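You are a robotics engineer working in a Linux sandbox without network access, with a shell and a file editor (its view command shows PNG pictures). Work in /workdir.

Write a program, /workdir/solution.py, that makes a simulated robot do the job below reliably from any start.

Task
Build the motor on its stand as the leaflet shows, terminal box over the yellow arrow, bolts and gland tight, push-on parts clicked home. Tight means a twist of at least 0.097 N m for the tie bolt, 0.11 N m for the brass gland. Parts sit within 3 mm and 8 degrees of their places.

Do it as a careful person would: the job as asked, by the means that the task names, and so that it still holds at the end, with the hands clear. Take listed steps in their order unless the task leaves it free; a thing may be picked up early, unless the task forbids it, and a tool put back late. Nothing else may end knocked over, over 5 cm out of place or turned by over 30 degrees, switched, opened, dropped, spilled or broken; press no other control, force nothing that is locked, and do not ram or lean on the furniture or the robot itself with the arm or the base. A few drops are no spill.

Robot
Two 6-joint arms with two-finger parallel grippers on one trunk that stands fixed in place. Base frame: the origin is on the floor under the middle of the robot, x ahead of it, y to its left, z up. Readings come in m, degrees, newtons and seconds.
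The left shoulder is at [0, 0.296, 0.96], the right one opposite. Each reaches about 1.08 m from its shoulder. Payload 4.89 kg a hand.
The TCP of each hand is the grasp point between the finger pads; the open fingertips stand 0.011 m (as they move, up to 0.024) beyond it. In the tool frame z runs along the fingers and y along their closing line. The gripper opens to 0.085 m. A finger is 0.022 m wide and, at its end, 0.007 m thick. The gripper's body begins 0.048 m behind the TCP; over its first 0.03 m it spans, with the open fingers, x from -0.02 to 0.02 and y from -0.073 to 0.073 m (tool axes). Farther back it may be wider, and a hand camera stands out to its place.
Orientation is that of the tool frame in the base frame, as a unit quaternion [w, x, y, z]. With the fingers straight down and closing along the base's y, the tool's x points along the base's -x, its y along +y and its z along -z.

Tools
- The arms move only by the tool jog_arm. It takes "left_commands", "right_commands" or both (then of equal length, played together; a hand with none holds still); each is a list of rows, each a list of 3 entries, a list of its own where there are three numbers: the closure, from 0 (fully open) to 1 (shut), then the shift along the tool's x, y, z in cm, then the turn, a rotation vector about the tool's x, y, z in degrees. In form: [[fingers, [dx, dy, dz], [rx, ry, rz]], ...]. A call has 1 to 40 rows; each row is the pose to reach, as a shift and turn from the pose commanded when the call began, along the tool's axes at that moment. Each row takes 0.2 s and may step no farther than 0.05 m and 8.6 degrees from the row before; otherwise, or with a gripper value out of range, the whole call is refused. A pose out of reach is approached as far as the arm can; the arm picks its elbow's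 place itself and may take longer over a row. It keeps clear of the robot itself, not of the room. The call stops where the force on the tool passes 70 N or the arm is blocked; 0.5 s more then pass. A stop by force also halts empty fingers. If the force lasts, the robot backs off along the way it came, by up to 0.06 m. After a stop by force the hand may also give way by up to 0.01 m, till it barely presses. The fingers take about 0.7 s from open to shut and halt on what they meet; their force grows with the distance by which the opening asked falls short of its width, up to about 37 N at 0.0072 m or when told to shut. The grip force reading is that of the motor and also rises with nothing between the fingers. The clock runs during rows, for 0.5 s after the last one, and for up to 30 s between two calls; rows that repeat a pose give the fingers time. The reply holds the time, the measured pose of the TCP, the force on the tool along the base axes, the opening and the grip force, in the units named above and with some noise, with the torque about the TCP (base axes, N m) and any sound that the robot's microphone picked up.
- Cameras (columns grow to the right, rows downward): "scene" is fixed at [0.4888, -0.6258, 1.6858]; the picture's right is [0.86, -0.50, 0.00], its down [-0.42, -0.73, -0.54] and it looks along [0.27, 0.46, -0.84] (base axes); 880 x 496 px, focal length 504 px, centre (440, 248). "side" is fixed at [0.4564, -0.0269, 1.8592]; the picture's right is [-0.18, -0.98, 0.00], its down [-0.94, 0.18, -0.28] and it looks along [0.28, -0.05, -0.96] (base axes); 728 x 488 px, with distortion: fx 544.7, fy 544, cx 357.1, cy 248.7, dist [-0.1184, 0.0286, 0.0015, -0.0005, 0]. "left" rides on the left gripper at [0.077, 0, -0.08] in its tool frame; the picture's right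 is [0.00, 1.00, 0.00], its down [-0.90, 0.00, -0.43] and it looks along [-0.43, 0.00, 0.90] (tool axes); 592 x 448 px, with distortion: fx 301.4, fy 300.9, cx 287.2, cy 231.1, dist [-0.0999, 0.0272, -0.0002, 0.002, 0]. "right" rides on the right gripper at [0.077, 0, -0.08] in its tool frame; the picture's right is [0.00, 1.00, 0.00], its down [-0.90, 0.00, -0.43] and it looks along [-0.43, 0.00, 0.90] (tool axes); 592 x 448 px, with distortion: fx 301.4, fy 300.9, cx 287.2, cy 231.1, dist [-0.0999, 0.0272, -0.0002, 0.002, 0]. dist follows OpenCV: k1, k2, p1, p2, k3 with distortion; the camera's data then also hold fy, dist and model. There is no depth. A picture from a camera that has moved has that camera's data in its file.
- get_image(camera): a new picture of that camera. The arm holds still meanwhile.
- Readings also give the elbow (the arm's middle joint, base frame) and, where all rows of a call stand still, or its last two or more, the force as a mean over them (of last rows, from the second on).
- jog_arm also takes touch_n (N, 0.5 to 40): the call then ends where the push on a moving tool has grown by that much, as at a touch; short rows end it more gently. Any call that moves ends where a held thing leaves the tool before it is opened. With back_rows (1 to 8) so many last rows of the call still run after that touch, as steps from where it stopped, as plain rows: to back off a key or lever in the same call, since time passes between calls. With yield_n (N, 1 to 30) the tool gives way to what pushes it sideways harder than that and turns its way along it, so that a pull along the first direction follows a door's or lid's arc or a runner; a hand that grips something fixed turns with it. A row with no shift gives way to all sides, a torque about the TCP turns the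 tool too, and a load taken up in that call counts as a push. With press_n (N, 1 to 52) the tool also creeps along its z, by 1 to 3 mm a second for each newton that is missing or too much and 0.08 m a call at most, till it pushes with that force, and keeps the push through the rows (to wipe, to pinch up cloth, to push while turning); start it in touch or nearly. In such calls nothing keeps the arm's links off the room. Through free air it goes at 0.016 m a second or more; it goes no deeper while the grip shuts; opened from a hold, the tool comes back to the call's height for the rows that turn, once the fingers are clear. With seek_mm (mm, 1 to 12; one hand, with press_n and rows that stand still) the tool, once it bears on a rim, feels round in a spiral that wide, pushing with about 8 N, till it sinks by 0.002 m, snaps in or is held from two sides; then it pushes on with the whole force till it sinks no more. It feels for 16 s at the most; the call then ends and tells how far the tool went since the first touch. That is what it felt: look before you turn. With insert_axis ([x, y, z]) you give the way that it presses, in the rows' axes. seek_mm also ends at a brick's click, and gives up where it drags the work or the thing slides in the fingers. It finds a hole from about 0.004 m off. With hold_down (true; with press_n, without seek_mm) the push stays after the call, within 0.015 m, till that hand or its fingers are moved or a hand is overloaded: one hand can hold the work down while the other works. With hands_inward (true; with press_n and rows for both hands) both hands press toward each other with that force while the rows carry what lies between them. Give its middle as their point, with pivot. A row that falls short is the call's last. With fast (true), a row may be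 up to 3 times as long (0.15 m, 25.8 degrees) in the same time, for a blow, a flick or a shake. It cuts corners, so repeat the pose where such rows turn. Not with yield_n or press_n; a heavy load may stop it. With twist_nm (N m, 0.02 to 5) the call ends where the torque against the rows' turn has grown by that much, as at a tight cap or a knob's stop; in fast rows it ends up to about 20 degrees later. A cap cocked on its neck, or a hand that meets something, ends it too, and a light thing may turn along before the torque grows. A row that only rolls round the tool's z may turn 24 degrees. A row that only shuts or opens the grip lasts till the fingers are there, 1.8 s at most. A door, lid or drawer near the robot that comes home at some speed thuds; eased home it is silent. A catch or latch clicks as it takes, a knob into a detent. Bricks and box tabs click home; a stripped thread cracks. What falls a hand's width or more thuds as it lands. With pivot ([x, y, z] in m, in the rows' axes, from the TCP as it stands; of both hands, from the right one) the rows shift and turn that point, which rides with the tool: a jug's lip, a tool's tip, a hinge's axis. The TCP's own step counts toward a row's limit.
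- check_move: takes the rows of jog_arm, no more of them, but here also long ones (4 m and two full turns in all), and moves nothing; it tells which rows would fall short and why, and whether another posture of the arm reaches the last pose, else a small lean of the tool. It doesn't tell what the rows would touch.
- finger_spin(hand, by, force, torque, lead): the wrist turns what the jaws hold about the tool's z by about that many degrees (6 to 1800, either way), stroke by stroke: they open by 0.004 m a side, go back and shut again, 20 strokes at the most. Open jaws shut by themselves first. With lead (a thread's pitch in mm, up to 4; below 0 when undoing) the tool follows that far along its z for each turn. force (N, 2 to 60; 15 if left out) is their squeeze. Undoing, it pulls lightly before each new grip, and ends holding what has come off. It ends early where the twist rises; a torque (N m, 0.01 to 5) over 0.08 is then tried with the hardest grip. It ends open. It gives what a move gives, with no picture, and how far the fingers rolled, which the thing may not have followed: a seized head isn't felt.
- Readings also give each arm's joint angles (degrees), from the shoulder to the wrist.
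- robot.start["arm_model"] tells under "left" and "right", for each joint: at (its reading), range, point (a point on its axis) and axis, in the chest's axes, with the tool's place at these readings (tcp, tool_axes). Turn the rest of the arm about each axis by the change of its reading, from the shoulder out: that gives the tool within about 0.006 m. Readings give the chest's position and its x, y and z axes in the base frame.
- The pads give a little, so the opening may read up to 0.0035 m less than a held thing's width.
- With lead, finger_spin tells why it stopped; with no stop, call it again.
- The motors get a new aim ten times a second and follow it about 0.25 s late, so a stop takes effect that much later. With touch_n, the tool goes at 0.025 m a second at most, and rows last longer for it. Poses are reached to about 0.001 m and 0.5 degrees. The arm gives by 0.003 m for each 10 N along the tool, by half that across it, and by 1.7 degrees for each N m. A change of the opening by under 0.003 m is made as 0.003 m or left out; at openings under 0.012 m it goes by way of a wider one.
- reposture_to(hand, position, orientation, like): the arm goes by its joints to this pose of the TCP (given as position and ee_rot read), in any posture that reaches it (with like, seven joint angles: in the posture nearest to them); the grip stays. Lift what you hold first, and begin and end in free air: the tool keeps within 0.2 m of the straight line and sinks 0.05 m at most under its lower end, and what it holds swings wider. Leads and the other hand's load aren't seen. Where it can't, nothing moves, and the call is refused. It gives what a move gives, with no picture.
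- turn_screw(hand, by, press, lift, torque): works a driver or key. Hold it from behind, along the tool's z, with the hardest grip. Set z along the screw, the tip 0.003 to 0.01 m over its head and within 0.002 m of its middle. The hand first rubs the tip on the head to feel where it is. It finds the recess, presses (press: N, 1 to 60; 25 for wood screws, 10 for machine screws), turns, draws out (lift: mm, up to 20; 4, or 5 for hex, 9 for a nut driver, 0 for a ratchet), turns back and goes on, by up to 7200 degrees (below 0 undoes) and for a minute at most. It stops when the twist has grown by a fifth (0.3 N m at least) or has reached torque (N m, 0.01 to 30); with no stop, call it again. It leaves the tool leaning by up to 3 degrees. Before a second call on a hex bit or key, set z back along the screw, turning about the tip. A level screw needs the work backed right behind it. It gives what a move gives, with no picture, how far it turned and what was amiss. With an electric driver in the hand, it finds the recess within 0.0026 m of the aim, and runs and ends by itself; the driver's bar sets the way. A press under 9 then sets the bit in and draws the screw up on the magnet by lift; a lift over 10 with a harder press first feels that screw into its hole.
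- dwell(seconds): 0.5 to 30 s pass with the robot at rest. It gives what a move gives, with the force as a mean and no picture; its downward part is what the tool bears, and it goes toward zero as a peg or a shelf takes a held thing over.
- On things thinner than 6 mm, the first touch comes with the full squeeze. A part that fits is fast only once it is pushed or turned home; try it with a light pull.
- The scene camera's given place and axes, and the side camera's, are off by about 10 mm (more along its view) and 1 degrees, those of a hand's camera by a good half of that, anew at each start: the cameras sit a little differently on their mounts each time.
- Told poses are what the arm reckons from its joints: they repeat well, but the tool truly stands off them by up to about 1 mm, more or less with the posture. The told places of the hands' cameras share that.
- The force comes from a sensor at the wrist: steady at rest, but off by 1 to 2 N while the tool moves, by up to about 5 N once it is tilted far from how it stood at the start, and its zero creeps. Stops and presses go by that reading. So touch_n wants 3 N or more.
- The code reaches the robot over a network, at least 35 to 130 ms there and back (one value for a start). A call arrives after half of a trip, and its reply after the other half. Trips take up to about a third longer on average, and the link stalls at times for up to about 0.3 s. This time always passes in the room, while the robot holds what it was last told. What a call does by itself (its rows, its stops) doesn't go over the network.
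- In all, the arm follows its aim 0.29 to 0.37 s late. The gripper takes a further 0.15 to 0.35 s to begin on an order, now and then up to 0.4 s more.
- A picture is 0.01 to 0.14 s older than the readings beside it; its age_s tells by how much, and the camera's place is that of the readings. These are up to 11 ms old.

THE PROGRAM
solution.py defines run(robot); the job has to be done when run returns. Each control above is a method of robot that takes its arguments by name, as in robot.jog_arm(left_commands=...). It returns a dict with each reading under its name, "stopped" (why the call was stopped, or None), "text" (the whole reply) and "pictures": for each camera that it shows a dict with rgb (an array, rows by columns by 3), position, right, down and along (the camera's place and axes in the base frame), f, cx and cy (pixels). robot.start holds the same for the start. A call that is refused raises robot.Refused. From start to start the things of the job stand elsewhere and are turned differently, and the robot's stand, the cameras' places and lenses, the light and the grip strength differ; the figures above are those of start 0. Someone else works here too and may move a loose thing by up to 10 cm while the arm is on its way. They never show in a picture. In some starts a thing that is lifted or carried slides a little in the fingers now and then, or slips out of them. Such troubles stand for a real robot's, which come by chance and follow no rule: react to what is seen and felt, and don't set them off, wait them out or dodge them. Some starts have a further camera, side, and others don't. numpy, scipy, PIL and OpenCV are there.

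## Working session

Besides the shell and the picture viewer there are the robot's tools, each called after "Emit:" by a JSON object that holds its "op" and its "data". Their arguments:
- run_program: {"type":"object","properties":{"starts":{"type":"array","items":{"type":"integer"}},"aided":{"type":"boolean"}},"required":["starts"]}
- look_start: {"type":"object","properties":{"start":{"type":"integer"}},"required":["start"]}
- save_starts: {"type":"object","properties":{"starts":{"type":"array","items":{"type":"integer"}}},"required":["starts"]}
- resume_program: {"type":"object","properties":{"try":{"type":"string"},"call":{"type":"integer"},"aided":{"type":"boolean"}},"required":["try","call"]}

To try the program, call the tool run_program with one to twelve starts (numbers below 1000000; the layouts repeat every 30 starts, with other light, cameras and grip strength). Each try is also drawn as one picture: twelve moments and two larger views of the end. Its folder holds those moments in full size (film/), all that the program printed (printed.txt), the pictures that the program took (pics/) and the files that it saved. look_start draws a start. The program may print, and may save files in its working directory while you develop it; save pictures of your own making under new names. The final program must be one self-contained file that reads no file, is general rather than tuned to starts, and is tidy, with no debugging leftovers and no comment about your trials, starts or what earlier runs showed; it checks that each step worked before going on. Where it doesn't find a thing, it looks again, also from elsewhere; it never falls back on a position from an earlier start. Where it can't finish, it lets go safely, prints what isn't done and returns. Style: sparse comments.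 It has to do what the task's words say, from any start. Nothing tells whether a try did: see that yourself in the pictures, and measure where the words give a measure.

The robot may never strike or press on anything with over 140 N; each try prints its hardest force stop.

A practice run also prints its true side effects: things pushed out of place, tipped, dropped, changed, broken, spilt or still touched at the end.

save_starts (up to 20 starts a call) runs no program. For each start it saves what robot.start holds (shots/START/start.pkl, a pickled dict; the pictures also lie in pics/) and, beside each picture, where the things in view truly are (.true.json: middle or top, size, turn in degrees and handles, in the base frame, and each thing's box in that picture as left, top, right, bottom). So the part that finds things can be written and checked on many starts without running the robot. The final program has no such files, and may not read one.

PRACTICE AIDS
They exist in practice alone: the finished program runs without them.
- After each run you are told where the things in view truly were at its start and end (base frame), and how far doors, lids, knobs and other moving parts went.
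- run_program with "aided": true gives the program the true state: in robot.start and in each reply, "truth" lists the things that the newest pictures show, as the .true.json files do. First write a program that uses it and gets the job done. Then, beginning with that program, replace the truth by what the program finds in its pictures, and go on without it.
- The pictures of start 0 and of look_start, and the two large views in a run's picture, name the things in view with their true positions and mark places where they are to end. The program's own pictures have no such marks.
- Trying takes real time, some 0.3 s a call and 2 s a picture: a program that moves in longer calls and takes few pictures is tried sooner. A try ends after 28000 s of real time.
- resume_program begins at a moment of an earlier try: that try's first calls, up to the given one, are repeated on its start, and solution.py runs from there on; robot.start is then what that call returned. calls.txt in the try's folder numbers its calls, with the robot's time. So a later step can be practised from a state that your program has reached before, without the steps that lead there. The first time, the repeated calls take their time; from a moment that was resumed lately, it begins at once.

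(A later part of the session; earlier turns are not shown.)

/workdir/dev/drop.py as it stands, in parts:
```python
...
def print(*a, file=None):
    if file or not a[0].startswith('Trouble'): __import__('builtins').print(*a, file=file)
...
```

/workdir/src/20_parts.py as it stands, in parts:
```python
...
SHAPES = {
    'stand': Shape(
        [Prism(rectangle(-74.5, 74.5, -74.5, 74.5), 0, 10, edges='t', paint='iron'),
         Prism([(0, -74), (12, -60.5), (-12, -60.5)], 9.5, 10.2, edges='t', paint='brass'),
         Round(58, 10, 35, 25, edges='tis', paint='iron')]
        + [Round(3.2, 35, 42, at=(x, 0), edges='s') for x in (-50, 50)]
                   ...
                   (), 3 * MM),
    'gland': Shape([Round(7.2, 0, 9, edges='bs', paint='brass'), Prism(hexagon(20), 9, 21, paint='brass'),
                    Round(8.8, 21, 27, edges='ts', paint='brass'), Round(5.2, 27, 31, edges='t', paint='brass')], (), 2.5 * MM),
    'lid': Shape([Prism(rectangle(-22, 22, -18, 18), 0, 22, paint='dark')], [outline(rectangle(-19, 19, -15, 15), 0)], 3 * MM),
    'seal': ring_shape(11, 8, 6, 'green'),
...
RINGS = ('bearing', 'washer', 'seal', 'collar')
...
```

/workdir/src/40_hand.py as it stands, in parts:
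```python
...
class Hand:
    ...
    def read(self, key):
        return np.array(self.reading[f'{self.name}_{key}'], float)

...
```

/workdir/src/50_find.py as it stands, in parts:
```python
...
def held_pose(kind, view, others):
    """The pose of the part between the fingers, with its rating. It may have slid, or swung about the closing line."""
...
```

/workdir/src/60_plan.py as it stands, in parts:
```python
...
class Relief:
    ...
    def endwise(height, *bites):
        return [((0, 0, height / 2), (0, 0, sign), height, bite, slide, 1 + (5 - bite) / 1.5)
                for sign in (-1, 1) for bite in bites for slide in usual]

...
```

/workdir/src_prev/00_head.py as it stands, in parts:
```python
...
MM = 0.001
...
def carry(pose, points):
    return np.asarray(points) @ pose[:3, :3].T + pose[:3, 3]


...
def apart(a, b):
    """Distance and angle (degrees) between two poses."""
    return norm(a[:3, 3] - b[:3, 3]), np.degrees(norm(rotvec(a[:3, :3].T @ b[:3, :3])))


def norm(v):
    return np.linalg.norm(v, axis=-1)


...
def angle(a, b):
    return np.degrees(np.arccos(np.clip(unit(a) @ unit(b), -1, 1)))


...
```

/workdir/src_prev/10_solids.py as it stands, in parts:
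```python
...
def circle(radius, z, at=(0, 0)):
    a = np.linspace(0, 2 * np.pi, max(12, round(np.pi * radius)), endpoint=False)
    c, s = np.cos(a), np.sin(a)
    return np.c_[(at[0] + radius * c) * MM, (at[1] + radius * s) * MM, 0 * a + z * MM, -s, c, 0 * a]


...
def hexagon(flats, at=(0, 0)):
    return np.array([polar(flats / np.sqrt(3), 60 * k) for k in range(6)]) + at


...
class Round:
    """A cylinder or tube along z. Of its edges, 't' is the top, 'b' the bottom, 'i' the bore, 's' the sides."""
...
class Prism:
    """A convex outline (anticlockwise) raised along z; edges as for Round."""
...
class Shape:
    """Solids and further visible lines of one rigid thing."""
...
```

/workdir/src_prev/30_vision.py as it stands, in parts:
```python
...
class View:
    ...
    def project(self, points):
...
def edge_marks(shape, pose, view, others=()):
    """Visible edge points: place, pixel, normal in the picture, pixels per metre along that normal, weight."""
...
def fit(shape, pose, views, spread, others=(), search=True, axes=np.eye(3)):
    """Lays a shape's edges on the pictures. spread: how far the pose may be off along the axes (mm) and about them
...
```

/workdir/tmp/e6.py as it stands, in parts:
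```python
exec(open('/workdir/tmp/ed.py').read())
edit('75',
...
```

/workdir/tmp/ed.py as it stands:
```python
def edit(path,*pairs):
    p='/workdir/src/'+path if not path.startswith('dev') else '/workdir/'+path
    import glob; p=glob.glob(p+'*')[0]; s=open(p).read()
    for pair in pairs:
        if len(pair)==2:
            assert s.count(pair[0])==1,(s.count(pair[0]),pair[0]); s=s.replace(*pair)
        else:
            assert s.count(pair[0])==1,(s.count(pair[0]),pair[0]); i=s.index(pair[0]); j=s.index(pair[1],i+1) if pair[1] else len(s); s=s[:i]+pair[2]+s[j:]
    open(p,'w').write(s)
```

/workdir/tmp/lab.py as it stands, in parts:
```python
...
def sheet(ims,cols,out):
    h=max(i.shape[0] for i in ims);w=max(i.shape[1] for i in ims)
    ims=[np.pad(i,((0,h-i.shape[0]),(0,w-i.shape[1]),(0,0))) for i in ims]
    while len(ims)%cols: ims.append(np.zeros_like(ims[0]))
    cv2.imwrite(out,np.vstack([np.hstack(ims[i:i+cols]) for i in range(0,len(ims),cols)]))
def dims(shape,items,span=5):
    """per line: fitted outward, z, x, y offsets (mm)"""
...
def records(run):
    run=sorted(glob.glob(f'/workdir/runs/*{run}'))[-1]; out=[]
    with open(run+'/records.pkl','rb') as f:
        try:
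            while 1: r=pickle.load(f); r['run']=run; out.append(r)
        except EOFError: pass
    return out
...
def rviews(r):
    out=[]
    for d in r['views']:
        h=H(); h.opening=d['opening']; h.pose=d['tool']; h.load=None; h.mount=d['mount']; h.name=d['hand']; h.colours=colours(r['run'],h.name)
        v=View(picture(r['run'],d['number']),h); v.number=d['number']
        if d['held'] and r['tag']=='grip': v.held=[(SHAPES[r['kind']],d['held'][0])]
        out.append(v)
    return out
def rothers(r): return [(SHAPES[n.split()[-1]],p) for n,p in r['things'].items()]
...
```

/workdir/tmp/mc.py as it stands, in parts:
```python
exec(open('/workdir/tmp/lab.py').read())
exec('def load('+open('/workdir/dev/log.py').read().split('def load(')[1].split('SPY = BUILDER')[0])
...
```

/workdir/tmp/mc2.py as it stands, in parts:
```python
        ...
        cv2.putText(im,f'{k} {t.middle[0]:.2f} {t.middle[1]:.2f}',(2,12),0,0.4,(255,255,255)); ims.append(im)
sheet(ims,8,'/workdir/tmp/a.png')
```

```bash
cd /workdir; cat src/10_solids.py src/30_vision.py
```

```text
# ---------------------------------------------------------------- solids (given in mm)

SKIN = 0.4 * MM
# Brightness, red and blue as logarithms against the bench top's colour, then how much each of them varies.
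PAINTS = {
    'bench': (-0.05, 0, 0, 0.25, 0.05, 0.05), 'grey': (0.15, 0.16, 0.16, 0.22, 0.04, 0.04),
    'iron': (-0.1, 0.23, 0.09, 0.3, 0.04, 0.04), 'steel': (0, 0.13, 0.13, 0.5, 0.07, 0.07),
    'white': (0.5, 0.19, 0.11, 0.17, 0.045, 0.05), 'dark': (-0.65, 0.17, 0.16, 0.25, 0.05, 0.06),
    'blue': (-0.2, -0.1, 0.42, 0.5, 0.22, 0.13), 'green': (-0.05, -0.38, -0.22, 0.3, 0.1, 0.07),
    'red': (0, 0.8, 0.02, 0.3, 0.2, 0.1), 'orange': (0.1, 0.6, -0.33, 0.3, 0.15, 0.14),
    'brass': (0.25, 0.24, -0.22, 0.35, 0.07, 0.13),
}
PAINT_NAMES, PAINT_TABLE = list(PAINTS), np.array(list(PAINTS.values()))


def segment(a, b):
    """Points and tangents along a straight edge, each standing for about 2 mm of it."""
    a, b = np.array(a, float), np.array(b, float)
    count = max(1, round(norm(b - a) / 2))
    points = a + (np.arange(count)[:, None] + 0.5) / count * (b - a)
    return np.hstack([points * MM, np.tile(unit(b - a), (count, 1))])


def outline(corners, z):
    return np.vstack([segment((*a, z), (*b, z)) for a, b in zip(corners, np.roll(corners, -1, 0))])


def circle(radius, z, at=(0, 0)):
    a = np.linspace(0, 2 * np.pi, max(12, round(np.pi * radius)), endpoint=False)
    c, s = np.cos(a), np.sin(a)
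    return np.c_[(at[0] + radius * c) * MM, (at[1] + radius * s) * MM, 0 * a + z * MM, -s, c, 0 * a]


def rectangle(x0, x1, y0, y1):
    return np.array([(x0, y0), (x1, y0), (x1, y1), (x0, y1)], float)


def hexagon(flats, at=(0, 0)):
    return np.array([polar(flats / np.sqrt(3), 60 * k) for k in range(6)]) + at


def turned(corners, degrees):
    return np.asarray(corners, float) @ turn(Z, degrees)[:2, :2].T


def slab(start, step, low, high):
    step = np.where(np.abs(step) < 1e-9, 1e-9, step)
    a, b = (low - start) / step, (high - start) / step
    return np.maximum(np.minimum(a, b), 0), np.minimum(np.maximum(a, b), 1)


def corner_distance(side, end):
    return np.hypot(np.maximum(side, 0), np.maximum(end, 0)) + np.minimum(np.maximum(side, end), 0)


class Round:
    """A cylinder or tube along z. Of its edges, 't' is the top, 'b' the bottom, 'i' the bore, 's' the sides."""

    def __init__(self, radius, z0, z1, bore=0, at=(0, 0), edges='tbis', paint='steel'):
        self.radius, self.z0, self.z1, self.bore = radius * MM, z0 * MM, z1 * MM, bore * MM
        self.at, self.paint = np.array(at) * MM, paint
        rims = (('t', radius, z1), ('b', radius, z0), ('i', bore, z1))
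        self.lines = [circle(r, z, at) for key, r, z in rims if key in edges and r]
        self.side = segment((0, 0, z0), (0, 0, z1)) if 's' in edges else None
        self.hull = np.array([(*(polar(radius, a) + at), z) for a in range(0, 360, 15) for z in (z0, z1)]) * MM

    def contours(self, eye):
        towards = eye[:2] - self.at
        if self.side is None or norm(towards) < 1.05 * self.radius:
            return []
        half = np.degrees(np.arccos(self.radius / norm(towards)))
        return [self.side + np.r_[self.at + polar(self.radius, heading(towards) + sign * half), 0, 0, 0, 0]
                for sign in (-1, 1)]

    def distance(self, points):
        rho = np.hypot(points[..., 0] - self.at[0], points[..., 1] - self.at[1])
        side = np.maximum(rho - self.radius, self.bore - rho) if self.bore else rho - self.radius
        return corner_distance(side, np.maximum(self.z0 - points[..., 2], points[..., 2] - self.z1))

    def hides(self, eye, points):
        step, start = points - eye, eye[:2] - self.at
        a = step[:, 0] ** 2 + step[:, 1] ** 2 + 1e-12
        middle = -(step[:, :2] @ start) / a

        def half(radius):
            return np.sqrt(np.maximum(middle ** 2 - (start @ start - radius ** 2) / a, 0))

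        enter, leave = slab(eye[2], step[:, 2], self.z0 + SKIN, self.z1 - SKIN)
        outer = half(self.radius - SKIN)
        enter, leave = np.maximum(enter, middle - outer), np.minimum(leave, middle + outer)
        if not self.bore:
            return enter < leave
        inner = half(self.bore + SKIN)
        return (enter < leave) & ((enter < middle - inner) | (leave > middle + inner))

    def surface(self, spacing):
        """Points with outward normals."""
        rows = []
        heights = np.linspace(self.z0, self.z1, int((self.z1 - self.z0) / spacing) + 2)
        radii = np.linspace(self.bore, self.radius, int((self.radius - self.bore) / spacing) + 2)
        rings = [(self.radius, z, 1, 0) for z in heights]
        rings += [(r, z, 0, up) for r in (radii[1:] + radii[:-1]) / 2 for z, up in ((self.z0, -1), (self.z1, 1))]
        for r, z, out, up in rings:
            a = np.linspace(0, 2 * np.pi, max(6, int(2 * np.pi * r / spacing)), endpoint=False)
            c, s = np.cos(a), np.sin(a)
            rows.append(np.c_[self.at[0] + r * c, self.at[1] + r * s, 0 * a + z, out * c, out * s, 0 * a + up])
        return np.vstack(rows)


class Prism:
    """A convex outline (anticlockwise) raised along z; edges as for Round."""

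    def __init__(self, corners, z0, z1, edges='tbs', paint='steel'):
        corners = np.array(corners, float)
        self.corners, self.z0, self.z1, self.paint = corners * MM, z0 * MM, z1 * MM, paint
        along = unit(np.roll(corners, -1, 0) - corners)
        self.normals = np.c_[along[:, 1], -along[:, 0]]
        self.offsets = (self.normals * self.corners).sum(1)
        self.hull = np.array([(*corner, z) for corner in corners for z in (z0, z1)]) * MM
        self.lines = [outline(corners, z) for key, z in (('t', z1), ('b', z0)) if key in edges]
        if 's' in edges:
            self.lines += [segment((*c, z0), (*c, z1)) for c in corners]

    def contours(self, eye):
        return []

    def distance(self, points):
        side = (points[..., :2] @ self.normals.T - self.offsets).max(-1)
        return corner_distance(side, np.maximum(self.z0 - points[..., 2], points[..., 2] - self.z1))

    def hides(self, eye, points):
        step = points - eye
        enter, leave = slab(eye[2], step[:, 2], self.z0 + SKIN, self.z1 - SKIN)
        a, b = slab(self.normals @ eye[:2], step[:, :2] @ self.normals.T, -10.0, self.offsets - SKIN)
        return np.maximum(enter, a.max(1)) < np.minimum(leave, b.min(1))

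    def surface(self, spacing):
        rows = []
        heights = np.linspace(self.z0, self.z1, int((self.z1 - self.z0) / spacing) + 2)
        for a, b, normal in zip(self.corners, np.roll(self.corners, -1, 0), self.normals):
            line = np.linspace(a, b, int(norm(b - a) / spacing) + 1, endpoint=False)
            rows += [np.c_[line, np.tile((z, *normal, 0), (len(line), 1))] for z in heights]
        low, high = self.corners.min(0), self.corners.max(0)
        grid = np.meshgrid(*(np.linspace(a, b, int((b - a) / spacing) + 3)[1:-1] for a, b in zip(low, high)))
        grid = np.dstack(grid).reshape(-1, 2)
        grid = grid[(grid @ self.normals.T < self.offsets).all(1)]
        rows += [np.c_[grid, np.tile((z, 0, 0, up), (len(grid), 1))] for z, up in ((self.z0, -1), (self.z1, 1))]
        return np.vstack(rows)


class Shape:
    """Solids and further visible lines of one rigid thing."""

    def __init__(self, solids, lines=(), spacing=4 * MM):
        self.solids = solids
        self.lines = [line for solid in solids for line in solid.lines] + list(lines)
        skins = [solid.surface(spacing) for solid in solids]
        paints = np.concatenate([[PAINT_NAMES.index(solid.paint)] * len(skin) for solid, skin in zip(solids, skins)])
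        skin = np.vstack(skins)
        outside = self.distance(skin[:, :3] + 0.5 * MM * skin[:, 3:]) > -0.1 * MM
        self.points, self.normals, self.paints = skin[outside, :3], skin[outside, 3:], paints[outside]
        self.middle = (self.points.min(0) + self.points.max(0)) / 2
        self.reach = norm(self.points - self.middle).max()

    def dense(self):
        return np.vstack([solid.surface(1.3 * MM)[:, :3] for solid in self.solids])

    def distance(self, points):
        return np.min([solid.distance(points) for solid in self.solids], 0)

    def hides(self, eye, points):
        return np.any([solid.hides(eye, points) for solid in self.solids], 0)

    def edges(self, eye):
        return self.lines + [line for solid in self.solids for line in solid.contours(eye)]


# ---------------------------------------------------------------- the hand

MOUNT = frame((0.0769, 0, -0.08), turn(Y, -25.45) @ np.c_[Y, -X, Z])
SIDEWAYS = frame(rotation=np.c_[Y, Z, X])


def tip_depth(opening):
    """How far the fingertips stand beyond the TCP."""
    return (np.sqrt(57.15 ** 2 - (opening / MM / 2 - 4.9) ** 2) - 31.9) * MM


@functools.cache
def hand_solids(width):
    """Both fingers, opened to that many mm, and the body: outlines in the tool's (y, z), raised along its x."""
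    y, z = width / 2, tip_depth(width * MM) / MM
    finger = [(rectangle(y, y + 7, z - 37, z), 11), (rectangle(y + 7, y + 12.5, z - 37, z - 6.5), 8),
              ([(y + 1, z - 37), (6, -72), (20, -76), (y + 14, z - 37)], 19),
              ([(y + 10, z - 37), (y / 4 + 46, 1.3 * z - 104), (y / 4 + 60, 1.3 * z - 102), (y + 30, z - 43)], 15)]
    fingers = []
    for corners, half in finger:
        corners = np.array(corners, float)
        fingers += [Prism(corners, -half, half, edges=''), Prism(corners[::-1] * (-1, 1), -half, half, edges='')]
    body = [Prism([(-42, -100), (42, -100), (42, -78), (22, -48), (-22, -48), (-42, -78)], -20, 20, edges=''),
            Prism(rectangle(-34, 34, -190, -99), -38, 38, edges=''),
            Prism(rectangle(-16, 16, -122, -82), -58, -30, edges=''),
            Prism(rectangle(-17, 17, -118, -80), 62, 101, edges='')]
    return fingers, body


@functools.cache
def hand_points(width):
    """Points on the fingers' ends and on the rest of the hand, in the tool's frame."""
    fingers, body = hand_solids(width)
    return [carry(SIDEWAYS, Shape(solids, (), spacing).points).astype(np.float32)
            for solids, spacing in ((fingers[:4], 4.5 * MM), (fingers[4:] + body, 13 * MM))]


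# ---------------------------------------------------------------- pictures

class View:
    """One picture of a hand's camera, placed by the tool's pose and the hand's present calibration."""

    def __init__(self, picture, hand):
        self.rgb, self.hand, self.opening = picture['rgb'], hand, hand.opening
        self.focal = np.array([picture['f'], picture.get('fy', picture['f'])])
        self.centre = np.array([picture['cx'], picture['cy']])
        self.dist = np.array(picture.get('dist', np.zeros(5)), float)
        axes = Rotation.from_matrix(np.c_[picture['right'], picture['down'], picture['along']]).as_matrix()
        self.tool, self.odd = frame(hand.pose[:3, 3], axes @ MOUNT[:3, :3].T), None
        self.fingers = hand_solids(round(hand.opening / MM))[0]
        self.held = [(hand.load.shape, self.tool @ hand.grip)] if hand.load else []
        smooth = cv2.GaussianBlur(np.sqrt(self.rgb.astype(np.float32) + 6) * 20, (0, 0), 0.6)
        gx, gy = (cv2.Scharr(smooth, -1, *d, scale=1 / 32) for d in ((1, 0), (0, 1)))
        self.tensor = np.dstack([(gx * gx).mean(2), (gx * gy).mean(2), (gy * gy).mean(2)])

    @property
    def pose(self):
        return self.tool @ self.hand.mount

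    def project(self, points):
        local = carry(inverse(self.pose), points)
        depth = np.maximum(local[..., 2], 1e-3)
        x, y = np.clip(local[..., 0] / depth, -3, 3), np.clip(local[..., 1] / depth, -3, 3)
        k1, k2, p1, p2, _ = self.dist
        r2 = x * x + y * y
        scale = 1 + r2 * (k1 + k2 * r2)
        bent = x * scale + 2 * p1 * x * y + p2 * (r2 + 2 * x * x), y * scale + p1 * (r2 + 2 * y * y) + 2 * p2 * x * y
        return np.stack(bent, -1) * self.focal + self.centre

    def directions(self, pixels):
        """Rays in the camera's own axes, with z = 1."""
        seen = ((np.asarray(pixels, float) - self.centre) / self.focal).reshape(-1, 1, 2)
        flat = cv2.undistortPoints(seen, np.eye(3), self.dist).reshape(-1, 2)
        return np.c_[flat, np.ones(len(flat))]

    def on_level(self, pixels, z):
        rays, eye = self.directions(pixels) @ self.pose[:3, :3].T, self.pose[:3, 3]
        return eye + rays * ((z - eye[2]) / np.minimum(rays[:, 2], -1e-3))[:, None]

    def inside(self, pixels, margin=3):
        size = np.array(self.rgb.shape[1::-1])
        return ((pixels > margin) & (pixels < size - 1 - margin)).all(-1)

    def sees(self, points, others=()):
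        """Which points are in the picture, hidden neither by the fingers nor by others: (shape, pose) each."""
        eye = self.pose[:3, 3]
        seen = self.inside(self.project(points))
        back = inverse(self.tool @ SIDEWAYS)
        for solid in self.fingers:
            seen &= ~solid.hides(carry(back, eye), carry(back, points))
        for shape, pose in [*others, *self.held]:
            way, offset = points - eye, carry(pose, shape.middle) - eye
            share = np.clip(way @ offset / (way * way).sum(1), 0, 1)
            near = seen & (norm(way * share[:, None] - offset) < shape.reach)
            if near.any():
                back = inverse(pose)
                seen[near] = ~shape.hides(carry(back, eye), carry(back, points[near]))
        return seen

    def sample(self, image, pixels, mode=cv2.INTER_LINEAR):
        flat = pixels.astype(np.float32).reshape(-1, 2)
        padded = np.pad(flat, ((0, -len(flat) % 1024 + 1024), (0, 0))).reshape(-1, 1024, 2)
        values = cv2.remap(image, padded, None, mode)
        return values.reshape(-1, *image.shape[2:])[:len(flat)].reshape(*pixels.shape[:-1], *image.shape[2:])

    def edge_strength(self, pixels, normals):
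        """Contrast across a line, less the contrast along it."""
        xx, xy, yy = np.moveaxis(self.sample(self.tensor, pixels), -1, 0)
        across = xx * normals[..., 0] ** 2 + 2 * xy * normals[..., 0] * normals[..., 1] + yy * normals[..., 1] ** 2
        along = xx + yy - across
        return np.maximum(np.sqrt(np.maximum(across, 0)) - 0.7 * np.sqrt(np.maximum(along, 0)), 0)


def edge_marks(shape, pose, view, others=()):
    """Visible edge points: place, pixel, normal in the picture, pixels per metre along that normal, weight."""
    eye = carry(inverse(pose), view.pose[:3, 3])
    marks = np.vstack(shape.edges(eye))
    marks = marks[~shape.hides(eye, marks[:, :3])]
    marks = marks[view.sees(carry(pose, marks[:, :3]), others)]
    points = carry(pose, marks[:, :3])
    pixels = view.project(points)
    slopes = np.stack([view.project(points + 1e-4 * axis) - pixels for axis in (X, Y, Z)], -1) / 1e-4
    along = np.einsum('nij,nj->ni', slopes, marks[:, 3:] @ pose[:3, :3].T)
    normals = unit(along[:, ::-1] * (1, -1))
    return points, pixels, normals, np.einsum('nij,ni->nj', slopes, normals), np.minimum(norm(along) * MM, 2)


def fit(shape, pose, views, spread, others=(), search=True, axes=np.eye(3)):
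    """Lays a shape's edges on the pictures. spread: how far the pose may be off along the axes (mm) and about them
    (degrees). Returns the pose, the share of edges met and their whole length in pixels."""
    spread = np.maximum(np.array(spread, float) * np.repeat([MM, np.pi / 180], 3), 1e-7)
    random, moved, met = np.random.default_rng(0), np.zeros(6), 0.0
    for scale in ((1, 0.4, 0.15) if search else ()) + (0, 0, 0):
        pivot = carry(pose, shape.middle)
        marks = [edge_marks(shape, pose, view, others) for view in views]
        points, _, _, slopes, weights = (np.concatenate(column) for column in zip(*marks))
        if weights.sum() < 8:
            return pose, 0.0, 0.0
        rows = np.c_[slopes @ axes, np.cross(points - pivot, slopes) @ axes]
        span = int(np.clip(np.percentile(norm(rows * spread), 90) * scale * 1.5 + 3, 3, 45))
        offsets = np.arange(-span, span + 0.1, 0.5)
        strength = np.vstack([view.edge_strength(pixels[:, None] + offsets[:, None] * normals[:, None], normals[:, None])
                              for view, (_, pixels, normals, _, _) in zip(views, marks)])
        if scale:
            step = best_step(rows, strength, weights, spread * scale, random)
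        else:
            step, met = settle_step(rows, strength, weights, offsets, spread, moved)
        pose, moved = nudged(pose, np.r_[axes @ step[:3], axes @ step[3:]], pivot), moved + step
    return pose, met, weights.sum()


def best_step(rows, strength, weights, spread, random):
    keep = slice(None, None, len(rows) // 400 + 1)
    rows, strength, weights = rows[keep], strength[keep], weights[keep]
    merit, size = strength / (strength + 6), strength.shape[1]
    blurs = {}

    def scores(steps, blur):
        if blur not in blurs:
            blurs[blur] = cv2.GaussianBlur(merit, (8 * blur + 1, 1), blur).ravel()
        index = np.clip((2 * steps @ rows.T + size / 2).astype(int), 0, size - 1)
        return blurs[blur][index + size * np.arange(len(rows))] @ weights

    steps = np.vstack([np.zeros(6), random.uniform(-1, 1, (900, 6)) * spread])
    for width, blur in ((0.15, 1 + size // 30), (0.07, 1 + size // 60), (0.03, 1)):
        best = steps[np.argsort(-scores(steps, blur))[:12]]
        steps = np.vstack([best, np.repeat(best, 35, 0) + random.normal(size=(420, 6)) * width * spread])
    return steps[np.argmax(scores(steps, 1))]


def edge_peaks(strength, offsets):
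    """Offset and height of the best edge near each mark."""
    inner = strength[:, 1:-1]
    peaks = (inner >= strength[:, :-2]) & (inner > strength[:, 2:])
    index = np.argmax(peaks * np.sqrt(inner) * np.exp(-offsets[1:-1] ** 2 / 6), 1)
    every = np.arange(len(index))
    a, b, c = (strength[every, index + k] for k in range(3))
    found = peaks[every, index]
    return (offsets[index + 1] + 0.25 * (a - c) / np.minimum(a - 2 * b + c, -1e-6)) * found, b * found


def settle_step(rows, strength, weights, offsets, spread, moved):
    errors, height = edge_peaks(strength, offsets)
    step = np.zeros(6)
    for _ in range(4):
        trust = weights * height / (height + 6) / (1 + ((errors - rows @ step) / 0.7) ** 2) * 0.2
        step = np.linalg.solve((rows.T * trust) @ rows + np.diag(spread ** -2), (rows.T * trust) @ errors - moved / spread ** 2)
    return step, np.average((np.abs(errors - rows @ step) < 1.2) & (height > 2.5), weights=weights)
```

```bash
cd /workdir; cat > tmp/g1.py <<'E'
exec(open('/workdir/tmp/lab.py').read())
runs=[os.path.basename(d) for d in sorted(glob.glob('/workdir/runs/02[4-9]_*')+glob.glob('/workdir/runs/033_*')) if os.path.exists(d+'/records.pkl')]
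items=[]
for run in runs:
    for r in records(run):
        if r['kind']=='gland' and r['tag'] in('grip','confirm','seated') and r['pose'] is not None:
            for d in r['views']:
                eye=(d['tool']@d['mount'])[:3,3]; c=carry(r['pose'],SHAPES['gland'].middle)
                items.append((angle(eye-c,r['pose'][:3,2]),norm(eye-c),run,r,d))
items.sort(key=first); print(len(items)); print(np.histogram([i[0] for i in items],range(0,181,15))[0])
ims=[]
for lo in (0,15,30,45,60,75,90,105,120,135,150,165):
    c=sorted([i for i in items if lo<=i[0]<lo+15],key=lambda i:i[1])[:1]
    for a,dist,run,r,d in c:
        v=rviews(dict(r,views=[d]))[0]; v.held=[]; p=r['pose']
        cc=v.project(carry(p,SHAPES['gland'].middle)); h=1.15*SHAPES['gland'].reach*301/dist; s=200/h
        M=np.array([[-s,0,s*(cc[0]+h)],[0,-s,s*(cc[1]+h)]])
        im=cv2.warpAffine(v.rgb[...,::-1].copy(),M,(400,400),flags=cv2.INTER_CUBIC); im=(255*(im/255.)**0.75).astype(np.uint8)
        for q in edge_marks(SHAPES['gland'],p,v)[1]@M[:,:2].T+M[:,2]: cv2.circle(im,(int(q[0]*8),int(q[1]*8)),9,(0,0,255),-1,cv2.LINE_AA,3)
        cv2.putText(im,f"{run[-8:]} {d['number']} {r['tag']} {a:.0f}",(4,16),0,0.55,(0,255,255),1); ims.append(im)
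sheet(ims,4,'/workdir/tmp/a.png')
E
python tmp/g1.py
```

```text
288
[ 20  26  10  42  19 107  48   6   8   0   2   0]
```

View /workdir/tmp/a.png

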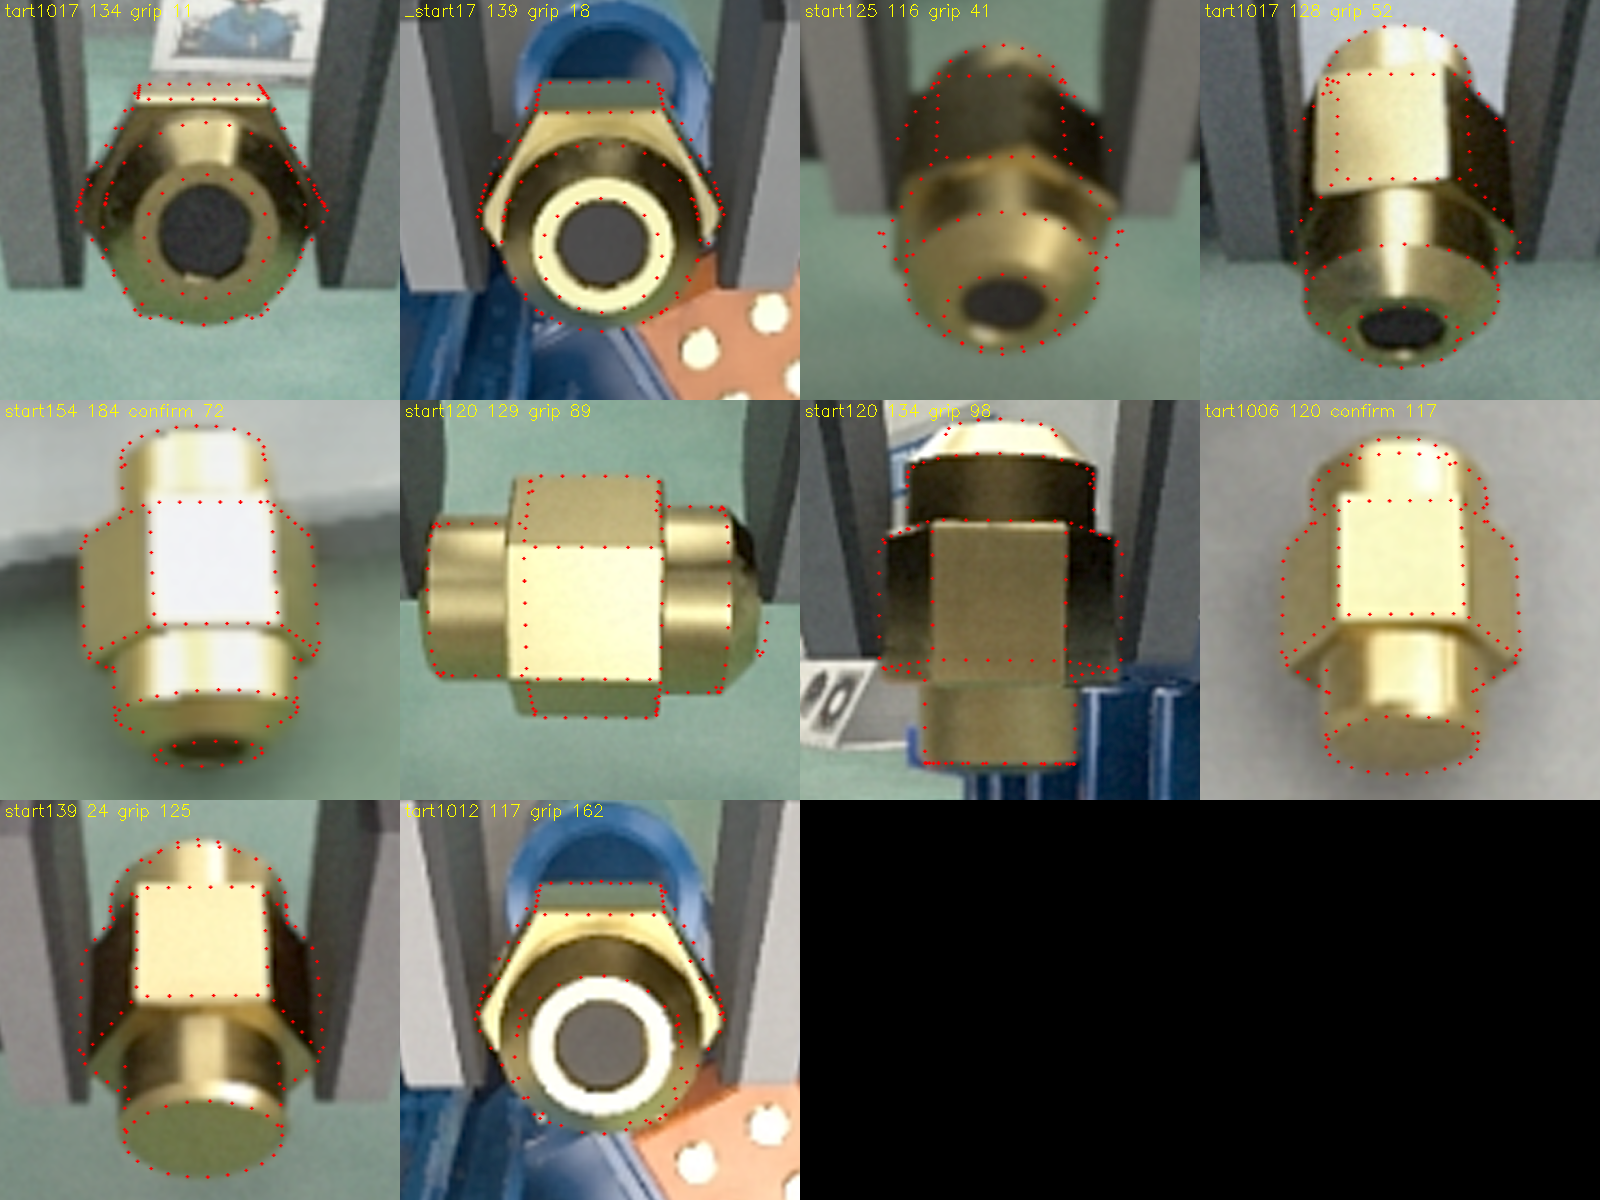

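```bash
cd /workdir; cat > tmp/g2.py <<'E'
exec(open('/workdir/tmp/lab.py').read())
cv2.setNumThreads(1)
runs=[os.path.basename(d) for d in sorted(glob.glob('/workdir/runs/02[4-9]_*')+glob.glob('/workdir/runs/033_*')) if os.path.exists(d+'/records.pkl')]
NEW=Shape([Round(7.4, 0, 8, edges='bs', paint='brass'), Prism(hexagon(20), 8, 21, paint='brass'),
           Round(9, 21, 27, edges='ts', paint='brass'), Round(6, 27, 30, edges='t', paint='brass'), Round(4,29.5,30.3,edges='t',paint='dark')], (), 2.5 * MM)
items=[]; m=[]
for run in runs:
    for r in records(run):
        if r['kind']=='gland' and r['tag'] in('grip','confirm') and r['pose'] is not None and r['rest'][0]>0.85 and not (r['tag']=='grip' and r['rest'][2]>100):
            vs=rviews(r)
            for v in vs: v.held=[]
            a=fit(SHAPES['gland'],r['pose'],vs,(1,1,1,2,2,4)); b=fit(NEW,r['pose'],vs,(1,1,1,2,2,4))
            m.append((a[1],b[1])); items+=[(b[0],v) for v in vs]
print(len(m),np.mean(m,0)*100)
dims(NEW,items,2.5)
E
python tmp/g2.py; grep -n "gland" src/60_plan.py
```

```text
139 [68.7 76.8]
  line 0 c=[0. 0. 0.] half=[7.4 7.4] out -0.01 z -0.06 xy -0.01 -0.03 q 0.48
  line 1 c=[ 0.  0. 21.] half=[11.1 10. ] out -0.11 z +0.01 xy -0.00 +0.13 q 0.47
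  line 2 c=[0. 0. 8.] half=[11.1 10. ] out -0.12 z -0.33 xy -0.04 -0.01 q 0.45
  line 9 c=[ 0.  0. 27.] half=[9. 9.] out -0.00 z +0.15 xy +0.01 -0.04 q 0.53
  line 10 c=[ 0.  0. 30.] half=[6. 6.] out +0.02 z +0.20 xy +0.01 -0.11 q 0.51
  line 11 c=[ 0.1  0.  30.3] half=[3.9 4. ] out +0.06 z -0.06 xy -0.00 -0.12 q 0.57
61:    usual = (0, -7, 7) if kind in ('gland', 'block', 'capacitor', *RINGS) else (0,)
86:        'gland': across(20, (15, 4, 0), (17, 2, 1), lines=(30,)) + across(23, (15, 4, 2), (17, 2, 3), lines=(0,))
```

```bash
cd /workdir; cat src/60_plan.py src/35_calib.py
```

```text
# ---------------------------------------------------------------- room for the hand

FINE = 1 * MM
MARGINS = (1, 3, 6, 10)
TIP_COSTS, BODY_COSTS = (np.inf, 4, 1.2, 0.3), (np.inf, 30, 3, 0.6)
STEEPEST = 53


class Thing:
    def __init__(self, name, pose, lost=False):
        self.name, self.kind, self.pose, self.lost = name, name.split()[-1], pose, lost
        self.shape, self.loose = SHAPES[self.kind], name not in ('tray', 'stand')
        self.seen_by, self.tried = None, []

    @property
    def middle(self):
        return carry(self.pose, self.shape.middle)


class Relief:
    """The height of all that stands on the bench, widened by each of the margins."""

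    def __init__(self, ground, things):
        heights = ground.copy()
        for shape, pose in things:
            points = carry(pose, shape.dense).astype(np.float32)
            np.maximum.at(heights, cell_of(points, FINE, heights.shape), points[:, 2])
        self.bare, self.levels = heights, []
        for margin, grow in zip(MARGINS, np.diff(MARGINS, prepend=0)):
            heights = cv2.dilate(heights, disc(grow))
            self.levels.append(heights + (0.6 + 0.25 * margin) * MM)
        self.coarse = cv2.dilate(heights[::10, ::10], disc(1))
        self.far = cv2.dilate(self.coarse, disc(5))

    def crowding(self, tools, opening):
        """For each tool pose, a cost that grows as the hand comes nearer to anything."""
        total, tools = np.zeros(len(tools)), tools.astype(np.float32)
        for points, costs in zip(hand_points(round(opening / MM)), (TIP_COSTS, BODY_COSTS)):
            world = points @ tools[:, :3, :3].transpose(0, 2, 1) + tools[:, None, :3, 3]
            owner, index = np.nonzero(world[..., 2] < self.coarse[cell_of(world, 10 * FINE, self.coarse.shape)] + 4 * MM)
            world, cost = world[owner, index], np.zeros(len(tools))
            for level, value in zip(self.levels[::-1], costs[::-1]):
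                hit = world[:, 2] < level[cell_of(world, FINE, level.shape)]
                owner, world = owner[hit], world[hit]
                cost[owner] = value
            total += cost
        return total

    def depth(self, points, wide=False):
        """How far the lowest of the points lies under the heights round it."""
        level = self.far if wide else self.coarse
        return (level[cell_of(points, 10 * FINE, level.shape)] - points[..., 2]).max(-1)


# ---------------------------------------------------------------- grasps

def handles(kind):
    """Places for the pads (mm): point, closing line, width, how far the fingertips pass the point and stand beside it, cost."""
    usual = (0, -7, 7) if kind in ('gland', 'block', 'capacitor', *RINGS) else (0,)

    def across(width, *spots, lines=(90,), cost=0, slides=usual):
        return [((0, 0, z), (*polar(1, a), 0), width, bite, slide, cost + extra)
                for z, bite, extra in spots for a in lines for slide in slides]

    def endwise(height, *bites):
        return [((0, 0, height / 2), (0, 0, sign), height, bite, slide, 1 + (5 - bite) / 1.5)
                for sign in (-1, 1) for bite in bites for slide in usual]

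    return {
        'flange': across(42, (15, 4, 0), (16, 2.5, 2), lines=range(0, 90, 15)),
        'bearing': across(32, (5, 4.5, 0), (7, 4, 0.7), (7.5, 2.5, 3)),
        'stator': [((*polar(radius, a), z), (*polar(sign, a), 0), width + slack, 6, 0, cost + extra + abs(wrapped(a + 90)) / 45)
                   for radius, width, angles, cost in ((36.5, 33.5, QUARTERS, 0), (31.4, 23.7, range(45, 360, 90), 2))
                   for a in angles for sign in (-1, 1) for z, slack, extra in ((57, 0, 0), (62, 2.5, 6))],
        'rotor': across(11.5, (150, 12, 0)) + across(44, (80, 10, 2), (86, 6, 3), (66, 4, 6), (78, 3, 6)),
        'washer': across(30, (2, 3.5, 0), (2.5, 2.5, 1.5), (2.5, 1.2, 6)),
        'shield': across(42, (20, 5, 0), (21, 3, 2), lines=range(0, 90, 15)),
        'bolt': across(13, (92, 6, 0), (94, 3, 2), lines=(30,)) + across(15, (92, 4, 8), lines=(0,))
        + across(15, (92, 3, 8), lines=(0,), slides=(-8.5, 8.5)) + across(13, (92, 3, 8), lines=(30,), slides=(-8.5, 8.5))
        + across(5.2, (64, 3, 10), lines=(0,), slides=(0, -7, 7)) + across(5.2, (64, 2, 12), lines=(12, 48)),
        'capacitor': across(30, (46, 8, 0), (50, 4, 1), (30, 8, 1), (10, 4, 4)) + endwise(56, 3, -4),
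        'block': across(22, (29, 3, 1), (24, 5, 0), (17, 6, 0), (7, 4, 1)) + endwise(34, 5, -4)
        + across(32, (29, 3, 1), (24, 5, 0), (17, 6, 0), lines=(0,), cost=0.3),
        'gland': across(20, (15, 4, 0), (17, 2, 1), lines=(30,)) + across(23, (15, 4, 2), (17, 2, 3), lines=(0,))
        + endwise(31, 3, -1.5),
        'lid': across(36, (19, 2, 2), (16, 3, 1), (11, 5, 0), (6, 3, 1), (3, 2, 2)) + endwise(22, 5)
        + [((0, y, z), X, 44, bite, 0, cost + abs(y) / 8) for y in (-9, 0, 9)
           for z, bite, cost in ((19, 2, 2), (16, 3, 1), (11, 5, 0), (4, 2, 2))],
        'seal': across(22, (4, 4.5, 0), (5, 3.5, 1.5), (5.5, 2, 7)),
        'fan': across(24, (21, 5, 0), (23, 3, 1)),
        'collar': across(18.6, (4, 4.5, 0), (5, 3.5, 1.5), (5.5, 2, 7)),
        'cowl': across(33.2, (80, 6, 0), (82, 4, 1)),
    }[kind]


GAPS = ((8 * MM, 0), (4 * MM, 1.5), (2 * MM, 5))


@functools.cache
def grasps(kind):
    """Tool poses in the part's frame, with the width, the gap to leave on each side and a cost for each."""
    shape, rows = SHAPES[kind], []
    leans = (8, 15, 22, 30, 37) + (() if kind in LEVEL else (45, 52, 60, 75, 90, 105, 120, 135, 150, 165))
    for point, line, width, bite, slide, cost in handles(kind):
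        for lean in (0, 180) + leans + tuple(-a for a in leans):
            along = turn(line, lean) @ (X if abs(line[2]) else -Z)
            tip = (point + bite * along + slide * np.cross(line, along)) * MM
            tool = frame(tip - tip_depth(width * MM) * along, np.c_[np.cross(line, along), line, along])
            for gap, extra in GAPS:
                near = [shape.distance(carry(tool, points)).min()
                        for opening in (width + 2, width + 2 * gap / MM) for points in hand_points(round(opening))]
                if min(near[::2]) > 0.4 * MM and min(near[1::2]) > 4 * MM:
                    rows.append((tool, width * MM, gap, cost + extra + abs(slide) / 2))
    return [np.array(column) for column in zip(*rows)]


def alike(kind, pose):
    """The poses that cannot be told from this one."""
    period = PERIODS.get(kind, 0)
    if not period and abs(pose[2, 2]) < 0.99:
        pose = pose @ frame(rotation=turn(Z, heading(pose[2, :2])))
    return np.array([pose @ frame(rotation=turn(Z, a)) for a in range(0, 360, period or 15)])


class Stop:
    """A pose of a part, with the cheapest way for each hand to hold it there by each grasp.
    With a guide, the part goes into or over that thing for the last `depth` of its way down.
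    With skews, wide open fingers may also come that many degrees askew and turn the part as they shut.
    Tool poses like those already tried cost more."""

    def __init__(self, kind, pose, relief, hands, cost=0, guide=None, depth=0, holds=None, skews=(), tried=()):
        self.cost, self.guide, self.depth, square = cost, guide, depth, alike(kind, pose)
        self.poses = np.vstack([square] + [alike(kind, swung(pose, Z, a, centre_of(kind, pose))) for a in skews])
        self.holds, self.widths, self.gaps, extra = holds or grasps(kind)
        tools = self.poses[:, None] @ self.holds
        lean, tilt = angle(tools[..., :3, 2], -Z), np.abs(90 - angle(tools[..., :3, 1], Z))
        own = np.where((lean < STEEPEST) & (tilt < 35), (lean / 16) ** 2 + (tilt / 10) ** 2 + extra, np.inf)
        own[len(square):] += np.where(self.gaps == GAPS[0][0], 12, np.inf)
        for tool in tried:
            parallel = (np.abs(tools[..., :3, 1] @ tool[:3, 1]) > 0.93) & (tools[..., :3, 2] @ tool[:3, 2] > 0.96)
            own += 6 * (parallel & (norm(tools[..., :3, 3] - tool[:3, 3]) < 15 * MM))
        if kind == 'rotor' and pose[2, 2] < 0.9:
            own[:, self.widths < 0.02] = np.inf  # a lying rotor would swing down from a grip on its shaft
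        body = carry(pose, SHAPES[kind].points)
        rise = max(relief.depth(body), 0) + 20 * MM
        costs, possible = np.full((len(hands), *own.shape), np.inf), np.isfinite(own)
        for hand, strain in zip(hands, costs):
            strain[possible] = hand.strain(tools[possible], relief, rise)
        possible = np.isfinite(costs.min(0))
        for width, gap in set(zip(self.widths, self.gaps)):
            chosen = possible & (self.widths == width) & (self.gaps == gap)
            own[chosen] += np.maximum(*(relief.crowding(tools[chosen], opening) for opening in (width, width + 2 * gap)))
        costs += own
        # Grasps that differ in the gap alone are the same hold, so each takes the best gap of its kin.
        kin = np.unique(self.holds.round(6), axis=0, return_inverse=True)[1].ravel()
        self.choices = [[min((costs[h, k, g], k, g) for g in np.flatnonzero(kin == hold) for k in [costs[h, :, g].argmin()])
                         for hold in range(kin.max() + 1)] for h in range(len(hands))]
        self.costs = np.array(self.choices)[..., 0]

    def way(self, hand, hold):
        """The part's pose, the tool's pose, the width and the gap."""
        _, k, g = self.choices[hand][hold]
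        return self.poses[k], self.poses[k] @ self.holds[g], self.widths[g], self.gaps[g]


def first_move(start, goals, rests):
    """The cheapest chain of carries from start to one of the goals: its cost, and its first hand, hold and stop."""
    stops = goals + rests
    onward = np.array([stop.cost if stop in goals else np.inf for stop in stops])
    costs, extra = np.array([stop.costs for stop in stops]), np.array([stop.cost for stop in stops])
    for _ in range(3):
        cheapest = (costs + onward[:, None, None]).min(0)
        onward = np.minimum(onward, (costs + cheapest).min((1, 2)) + extra)
    total = costs + onward[:, None, None] + start.costs
    index, hand, hold = np.unravel_index(total.argmin(), total.shape)
    return total.min(), hand, hold, stops[index]


# ---------------------------------------------------------------- where a hand's camera truly sits

def matched_rays(views):
    """Pairs of rays to the same spot: both views' numbers and both rays."""
    sift, features, pairs = cv2.SIFT_create(contrastThreshold=0.012, enable_precise_upscale=True), [], []
    for view in views:
        keys, words = sift.detectAndCompute(cv2.cvtColor(view.rgb, cv2.COLOR_RGB2GRAY), None)
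        pixels = np.array([key.pt for key in keys])
        features.append((pixels, view.directions(pixels), np.sqrt(words / words.sum(1, keepdims=True))))
    for (i, a), (j, b) in itertools.combinations(enumerate(features), 2):
        for best, second in cv2.BFMatcher().knnMatch(a[2], b[2], k=2):
            if best.distance < 0.8 * second.distance and norm(a[0][best.queryIdx] - b[0][best.trainIdx]) > 4:
                pairs.append((i, j, a[1][best.queryIdx], b[1][best.trainIdx]))
    return [np.array(column) for column in zip(*pairs)]


def finger_edges(opening):
    """Points and tangents on the clear edges of both fingertips, in the tool's frame."""
    y, z = opening / MM / 2, tip_depth(opening) / MM
    ends = [((11, 1.43, -36), (11, 1.43, -6)), ((11, 6.6, -36), (11, 6.6, -6)), ((11, 2, -37.5), (11, 7, -37.5)),
            ((-11, 0.1, -34), (-11, 0.1, -5)), ((-7, 0.1, 0), (7, 0.1, 0)), ((10, 1, -2.15), (10, 7, -2.15))]
    edges = np.vstack([segment(np.add(a, (0, y, z)), np.add(b, (0, y, z))) for a, b in ends])
    return np.vstack([edges, edges * (1, -1, 1, 1, -1, 1)])


def calibrate(hand, views):
    """Sets hand.mount so that matched rays meet and the fingers lie where the pictures show them."""
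    i, j, a, b = matched_rays(views)
    tools, edges = np.array([view.tool for view in views]), finger_edges(views[0].opening)
    spread = np.repeat([6 * MM, 0.012], 3)

    def place(step):
        hand.mount = MOUNT @ nudged(np.eye(4), step, np.zeros(3))

    def ray_gaps(step, keep):
        place(step)
        one, two = (tools @ hand.mount)[i[keep]], (tools @ hand.mount)[j[keep]]
        base = one[:, :3, 3] - two[:, :3, 3]
        ray, other = np.einsum('nij,nj->ni', one[:, :3, :3], a[keep]), np.einsum('nij,nj->ni', two[:, :3, :3], b[keep])
        slopes = [np.einsum('nij,ni->nj', camera[:, :3, :2], np.cross(base, r)) for camera, r in ((one, other), (two, ray))]
        return views[0].focal[0] * (ray * np.cross(base, other)).sum(1) / norm(np.hstack(slopes))

    def fingers(step, along=0.0):
        place(step)
        return views[0].project(carry(views[0].tool, edges[:, :3] + along * edges[:, 3:]))

    def finger_strength(step, span):
        offsets, pixels = np.arange(-span, span + 0.1, 0.5), fingers(step)
        normals = unit((fingers(step, 1e-4) - pixels)[:, ::-1] * (1, -1))
        probes = pixels[:, None] + offsets[:, None] * normals[:, None]
        return pixels, normals, offsets, np.median([view.edge_strength(probes, normals[:, None]) for view in views], 0)

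    def solve(gaps, step, scale):
        return least_squares(lambda s: np.r_[gaps(s), 0.3 * s / spread], step, loss='cauchy', f_scale=scale, x_scale=MM).x

    step = np.zeros(6)
    for gate, scale in ((15, 3), (5, 1), (2, 0.4)):
        keep = np.abs(ray_gaps(step, slice(None))) < gate
        step = solve(lambda s: ray_gaps(s, keep), step, scale)
    for reach, span in ((12, 60), (4, 20), (1, 6)):
        pixels, normals, _, strength = finger_strength(step, span)
        rows = np.array([((fingers(step + 1e-4 * axis) - pixels) * normals).sum(1) / 1e-4 for axis in np.eye(6)]).T
        step += best_step(rows, strength, np.ones(len(rows)), np.repeat([reach * MM, 0], 3), np.random.default_rng(0))
    for _ in range(2):
        pixels, normals, offsets, strength = finger_strength(step, 3)
        errors, height = edge_peaks(strength, offsets)
        trust = 2 * height / (height + 6)
        step = solve(lambda s: np.r_[ray_gaps(s, keep), trust * (((fingers(s) - pixels) * normals).sum(1) - errors)], step, 0.4)
    place(step)
```

```bash
cd /workdir; cat > tmp/g3.py <<'E'
exec(open('/workdir/tmp/lab.py').read())
cv2.setNumThreads(1)
import multiprocessing as mp
runs=[os.path.basename(d) for d in sorted(glob.glob('/workdir/runs/02[7-9]_*')+glob.glob('/workdir/runs/03[3-9]_*')) if os.path.exists(d+'/records.pkl')]
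last=None
def note(*a,**k):
    global last
    if a[0]=='held': last=np.array(a[1:],float)
def one(run):
    out=[]
    for r in records(run):
        if r['kind']=='gland' and r['tag']=='grip':
            v=rviews(r)[0]; before=v.tool@r['grips'][v.hand.name]; v.held=[(SHAPES['gland'],before)]
            rating,pose=held_pose('gland',v,rothers(r))
            out.append((last[:-1].max()-last[-1],run,v.number,rating,apart(pose,before)[1]))
    return out
if __name__=='__main__':
    with mp.Pool(2) as p: R=sorted(sum(p.map(one,runs,1),[]))
    print(len(R),np.percentile([r[0] for r in R],[5,25,50])*100)
    for r in R[:6]: print(*[round(x,2) if isinstance(x,float) else x for x in r])
    print([ (r[1],r[2],round(r[4])) for r in R if r[4]>8])
E
python tmp/g3.py; python - <<'E'
exec(open('/workdir/tmp/ed.py').read())
edit('20',("""    'gland': Shape([Round(7.2, 0, 9, edges='bs', paint='brass'), Prism(hexagon(20), 9, 21, paint='brass'),
                    Round(8.8, 21, 27, edges='ts', paint='brass'), Round(5.2, 27, 31, edges='t', paint='brass')], (), 2.5 * MM),
""","""    'gland': Shape([Round(7.4, 0, 7.7, edges='bs', paint='brass'), Prism(hexagon(19.8), 7.7, 21, paint='brass'),
                    Round(9, 21, 27.1, edges='ts', paint='brass'), Round(6, 27, 30.2, edges='t', paint='brass'),
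                    Round(4, 29.5, 30.3, edges='t', paint='dark')], (), 2.5 * MM),
"""))
edit('60',("endwise(31, 3, -1.5)","endwise(30.3, 3, -1.5)"))
E
python tmp/g3.py
```

```text
84 [ 0.1  8.  13. ]
-0.04 033_start1012 117 0.86 176.76
-0.03 033_start1004 134 0.93 176.48
-0.01 028_start162 180 0.93 178.71
-0.01 029_start173 202 0.82 179.04
0.0 027_start120 128 0.85 0.07
0.01 028_start151 127 0.94 0.93
[('033_start1012', 117, 177), ('033_start1004', 134, 176), ('028_start162', 180, 179), ('029_start173', 202, 179)]
84 [ 5.2 25.  31. ]
0.0 027_start120 128 1.05 0.12
0.04 027_start122 117 1.18 0.45
0.04 028_start162 180 1.11 1.03
0.05 027_start135 126 1.16 0.51
0.05 027_start135 127 1.19 0.17
0.06 027_start122 116 1.18 0.58
[]
```

```bash
cd /workdir; cat > tmp/r1.py <<'E'
exec(open('/workdir/tmp/lab.py').read())
runs=[os.path.basename(d) for d in sorted(glob.glob('/workdir/runs/02[7-9]_*')+glob.glob('/workdir/runs/03[3-9]_*')) if os.path.exists(d+'/records.pkl')]
T=collections.defaultdict(list)
for run in runs:
    seen=set()
    for r in records(run):
        if r['tag']=='confirm' and r['kind'] in RINGS and r['name'] not in seen and r['pose'] is not None:
            seen.add(r['name']); a=angle(r['pose'][:3,2],Z); T[r['kind']].append(round(min(a,180-a)))
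for k,v in T.items(): print(k,sorted(v))
E
python tmp/r1.py
```

```text
bearing [0, 0, 0, 0, 0, 0, 0, 0, 0, 0, 0, 0, 0, 0, 0, 0, 1, 1, 1, 1, 1, 1, 1, 1, 1, 1, 1, 1, 1, 1, 1, 1, 1, 1, 1, 1, 1, 1, 1, 1, 1, 1, 1, 1, 1, 1, 1, 1, 1, 1, 1, 1, 1, 1, 1, 2, 2, 2, 2, 2, 2, 2, 3]
washer [1, 2, 2, 2, 2, 2, 3, 3, 3, 4, 6, 6, 7, 7, 7, 8, 8, 8, 8, 8, 8, 8, 8, 9, 9, 9, 9, 9, 10, 12]
seal [0, 1, 1, 1, 1, 1, 1, 1, 1, 1, 1, 2, 2, 2, 2, 2, 2, 2, 2, 3, 3, 3, 3, 3, 4, 7, 16]
collar [0, 0, 1, 1, 1, 1, 1, 1, 1, 1, 2, 2, 2, 2, 2, 2, 2, 2, 3, 3, 3, 3, 4, 4, 4, 4, 6, 10]
```

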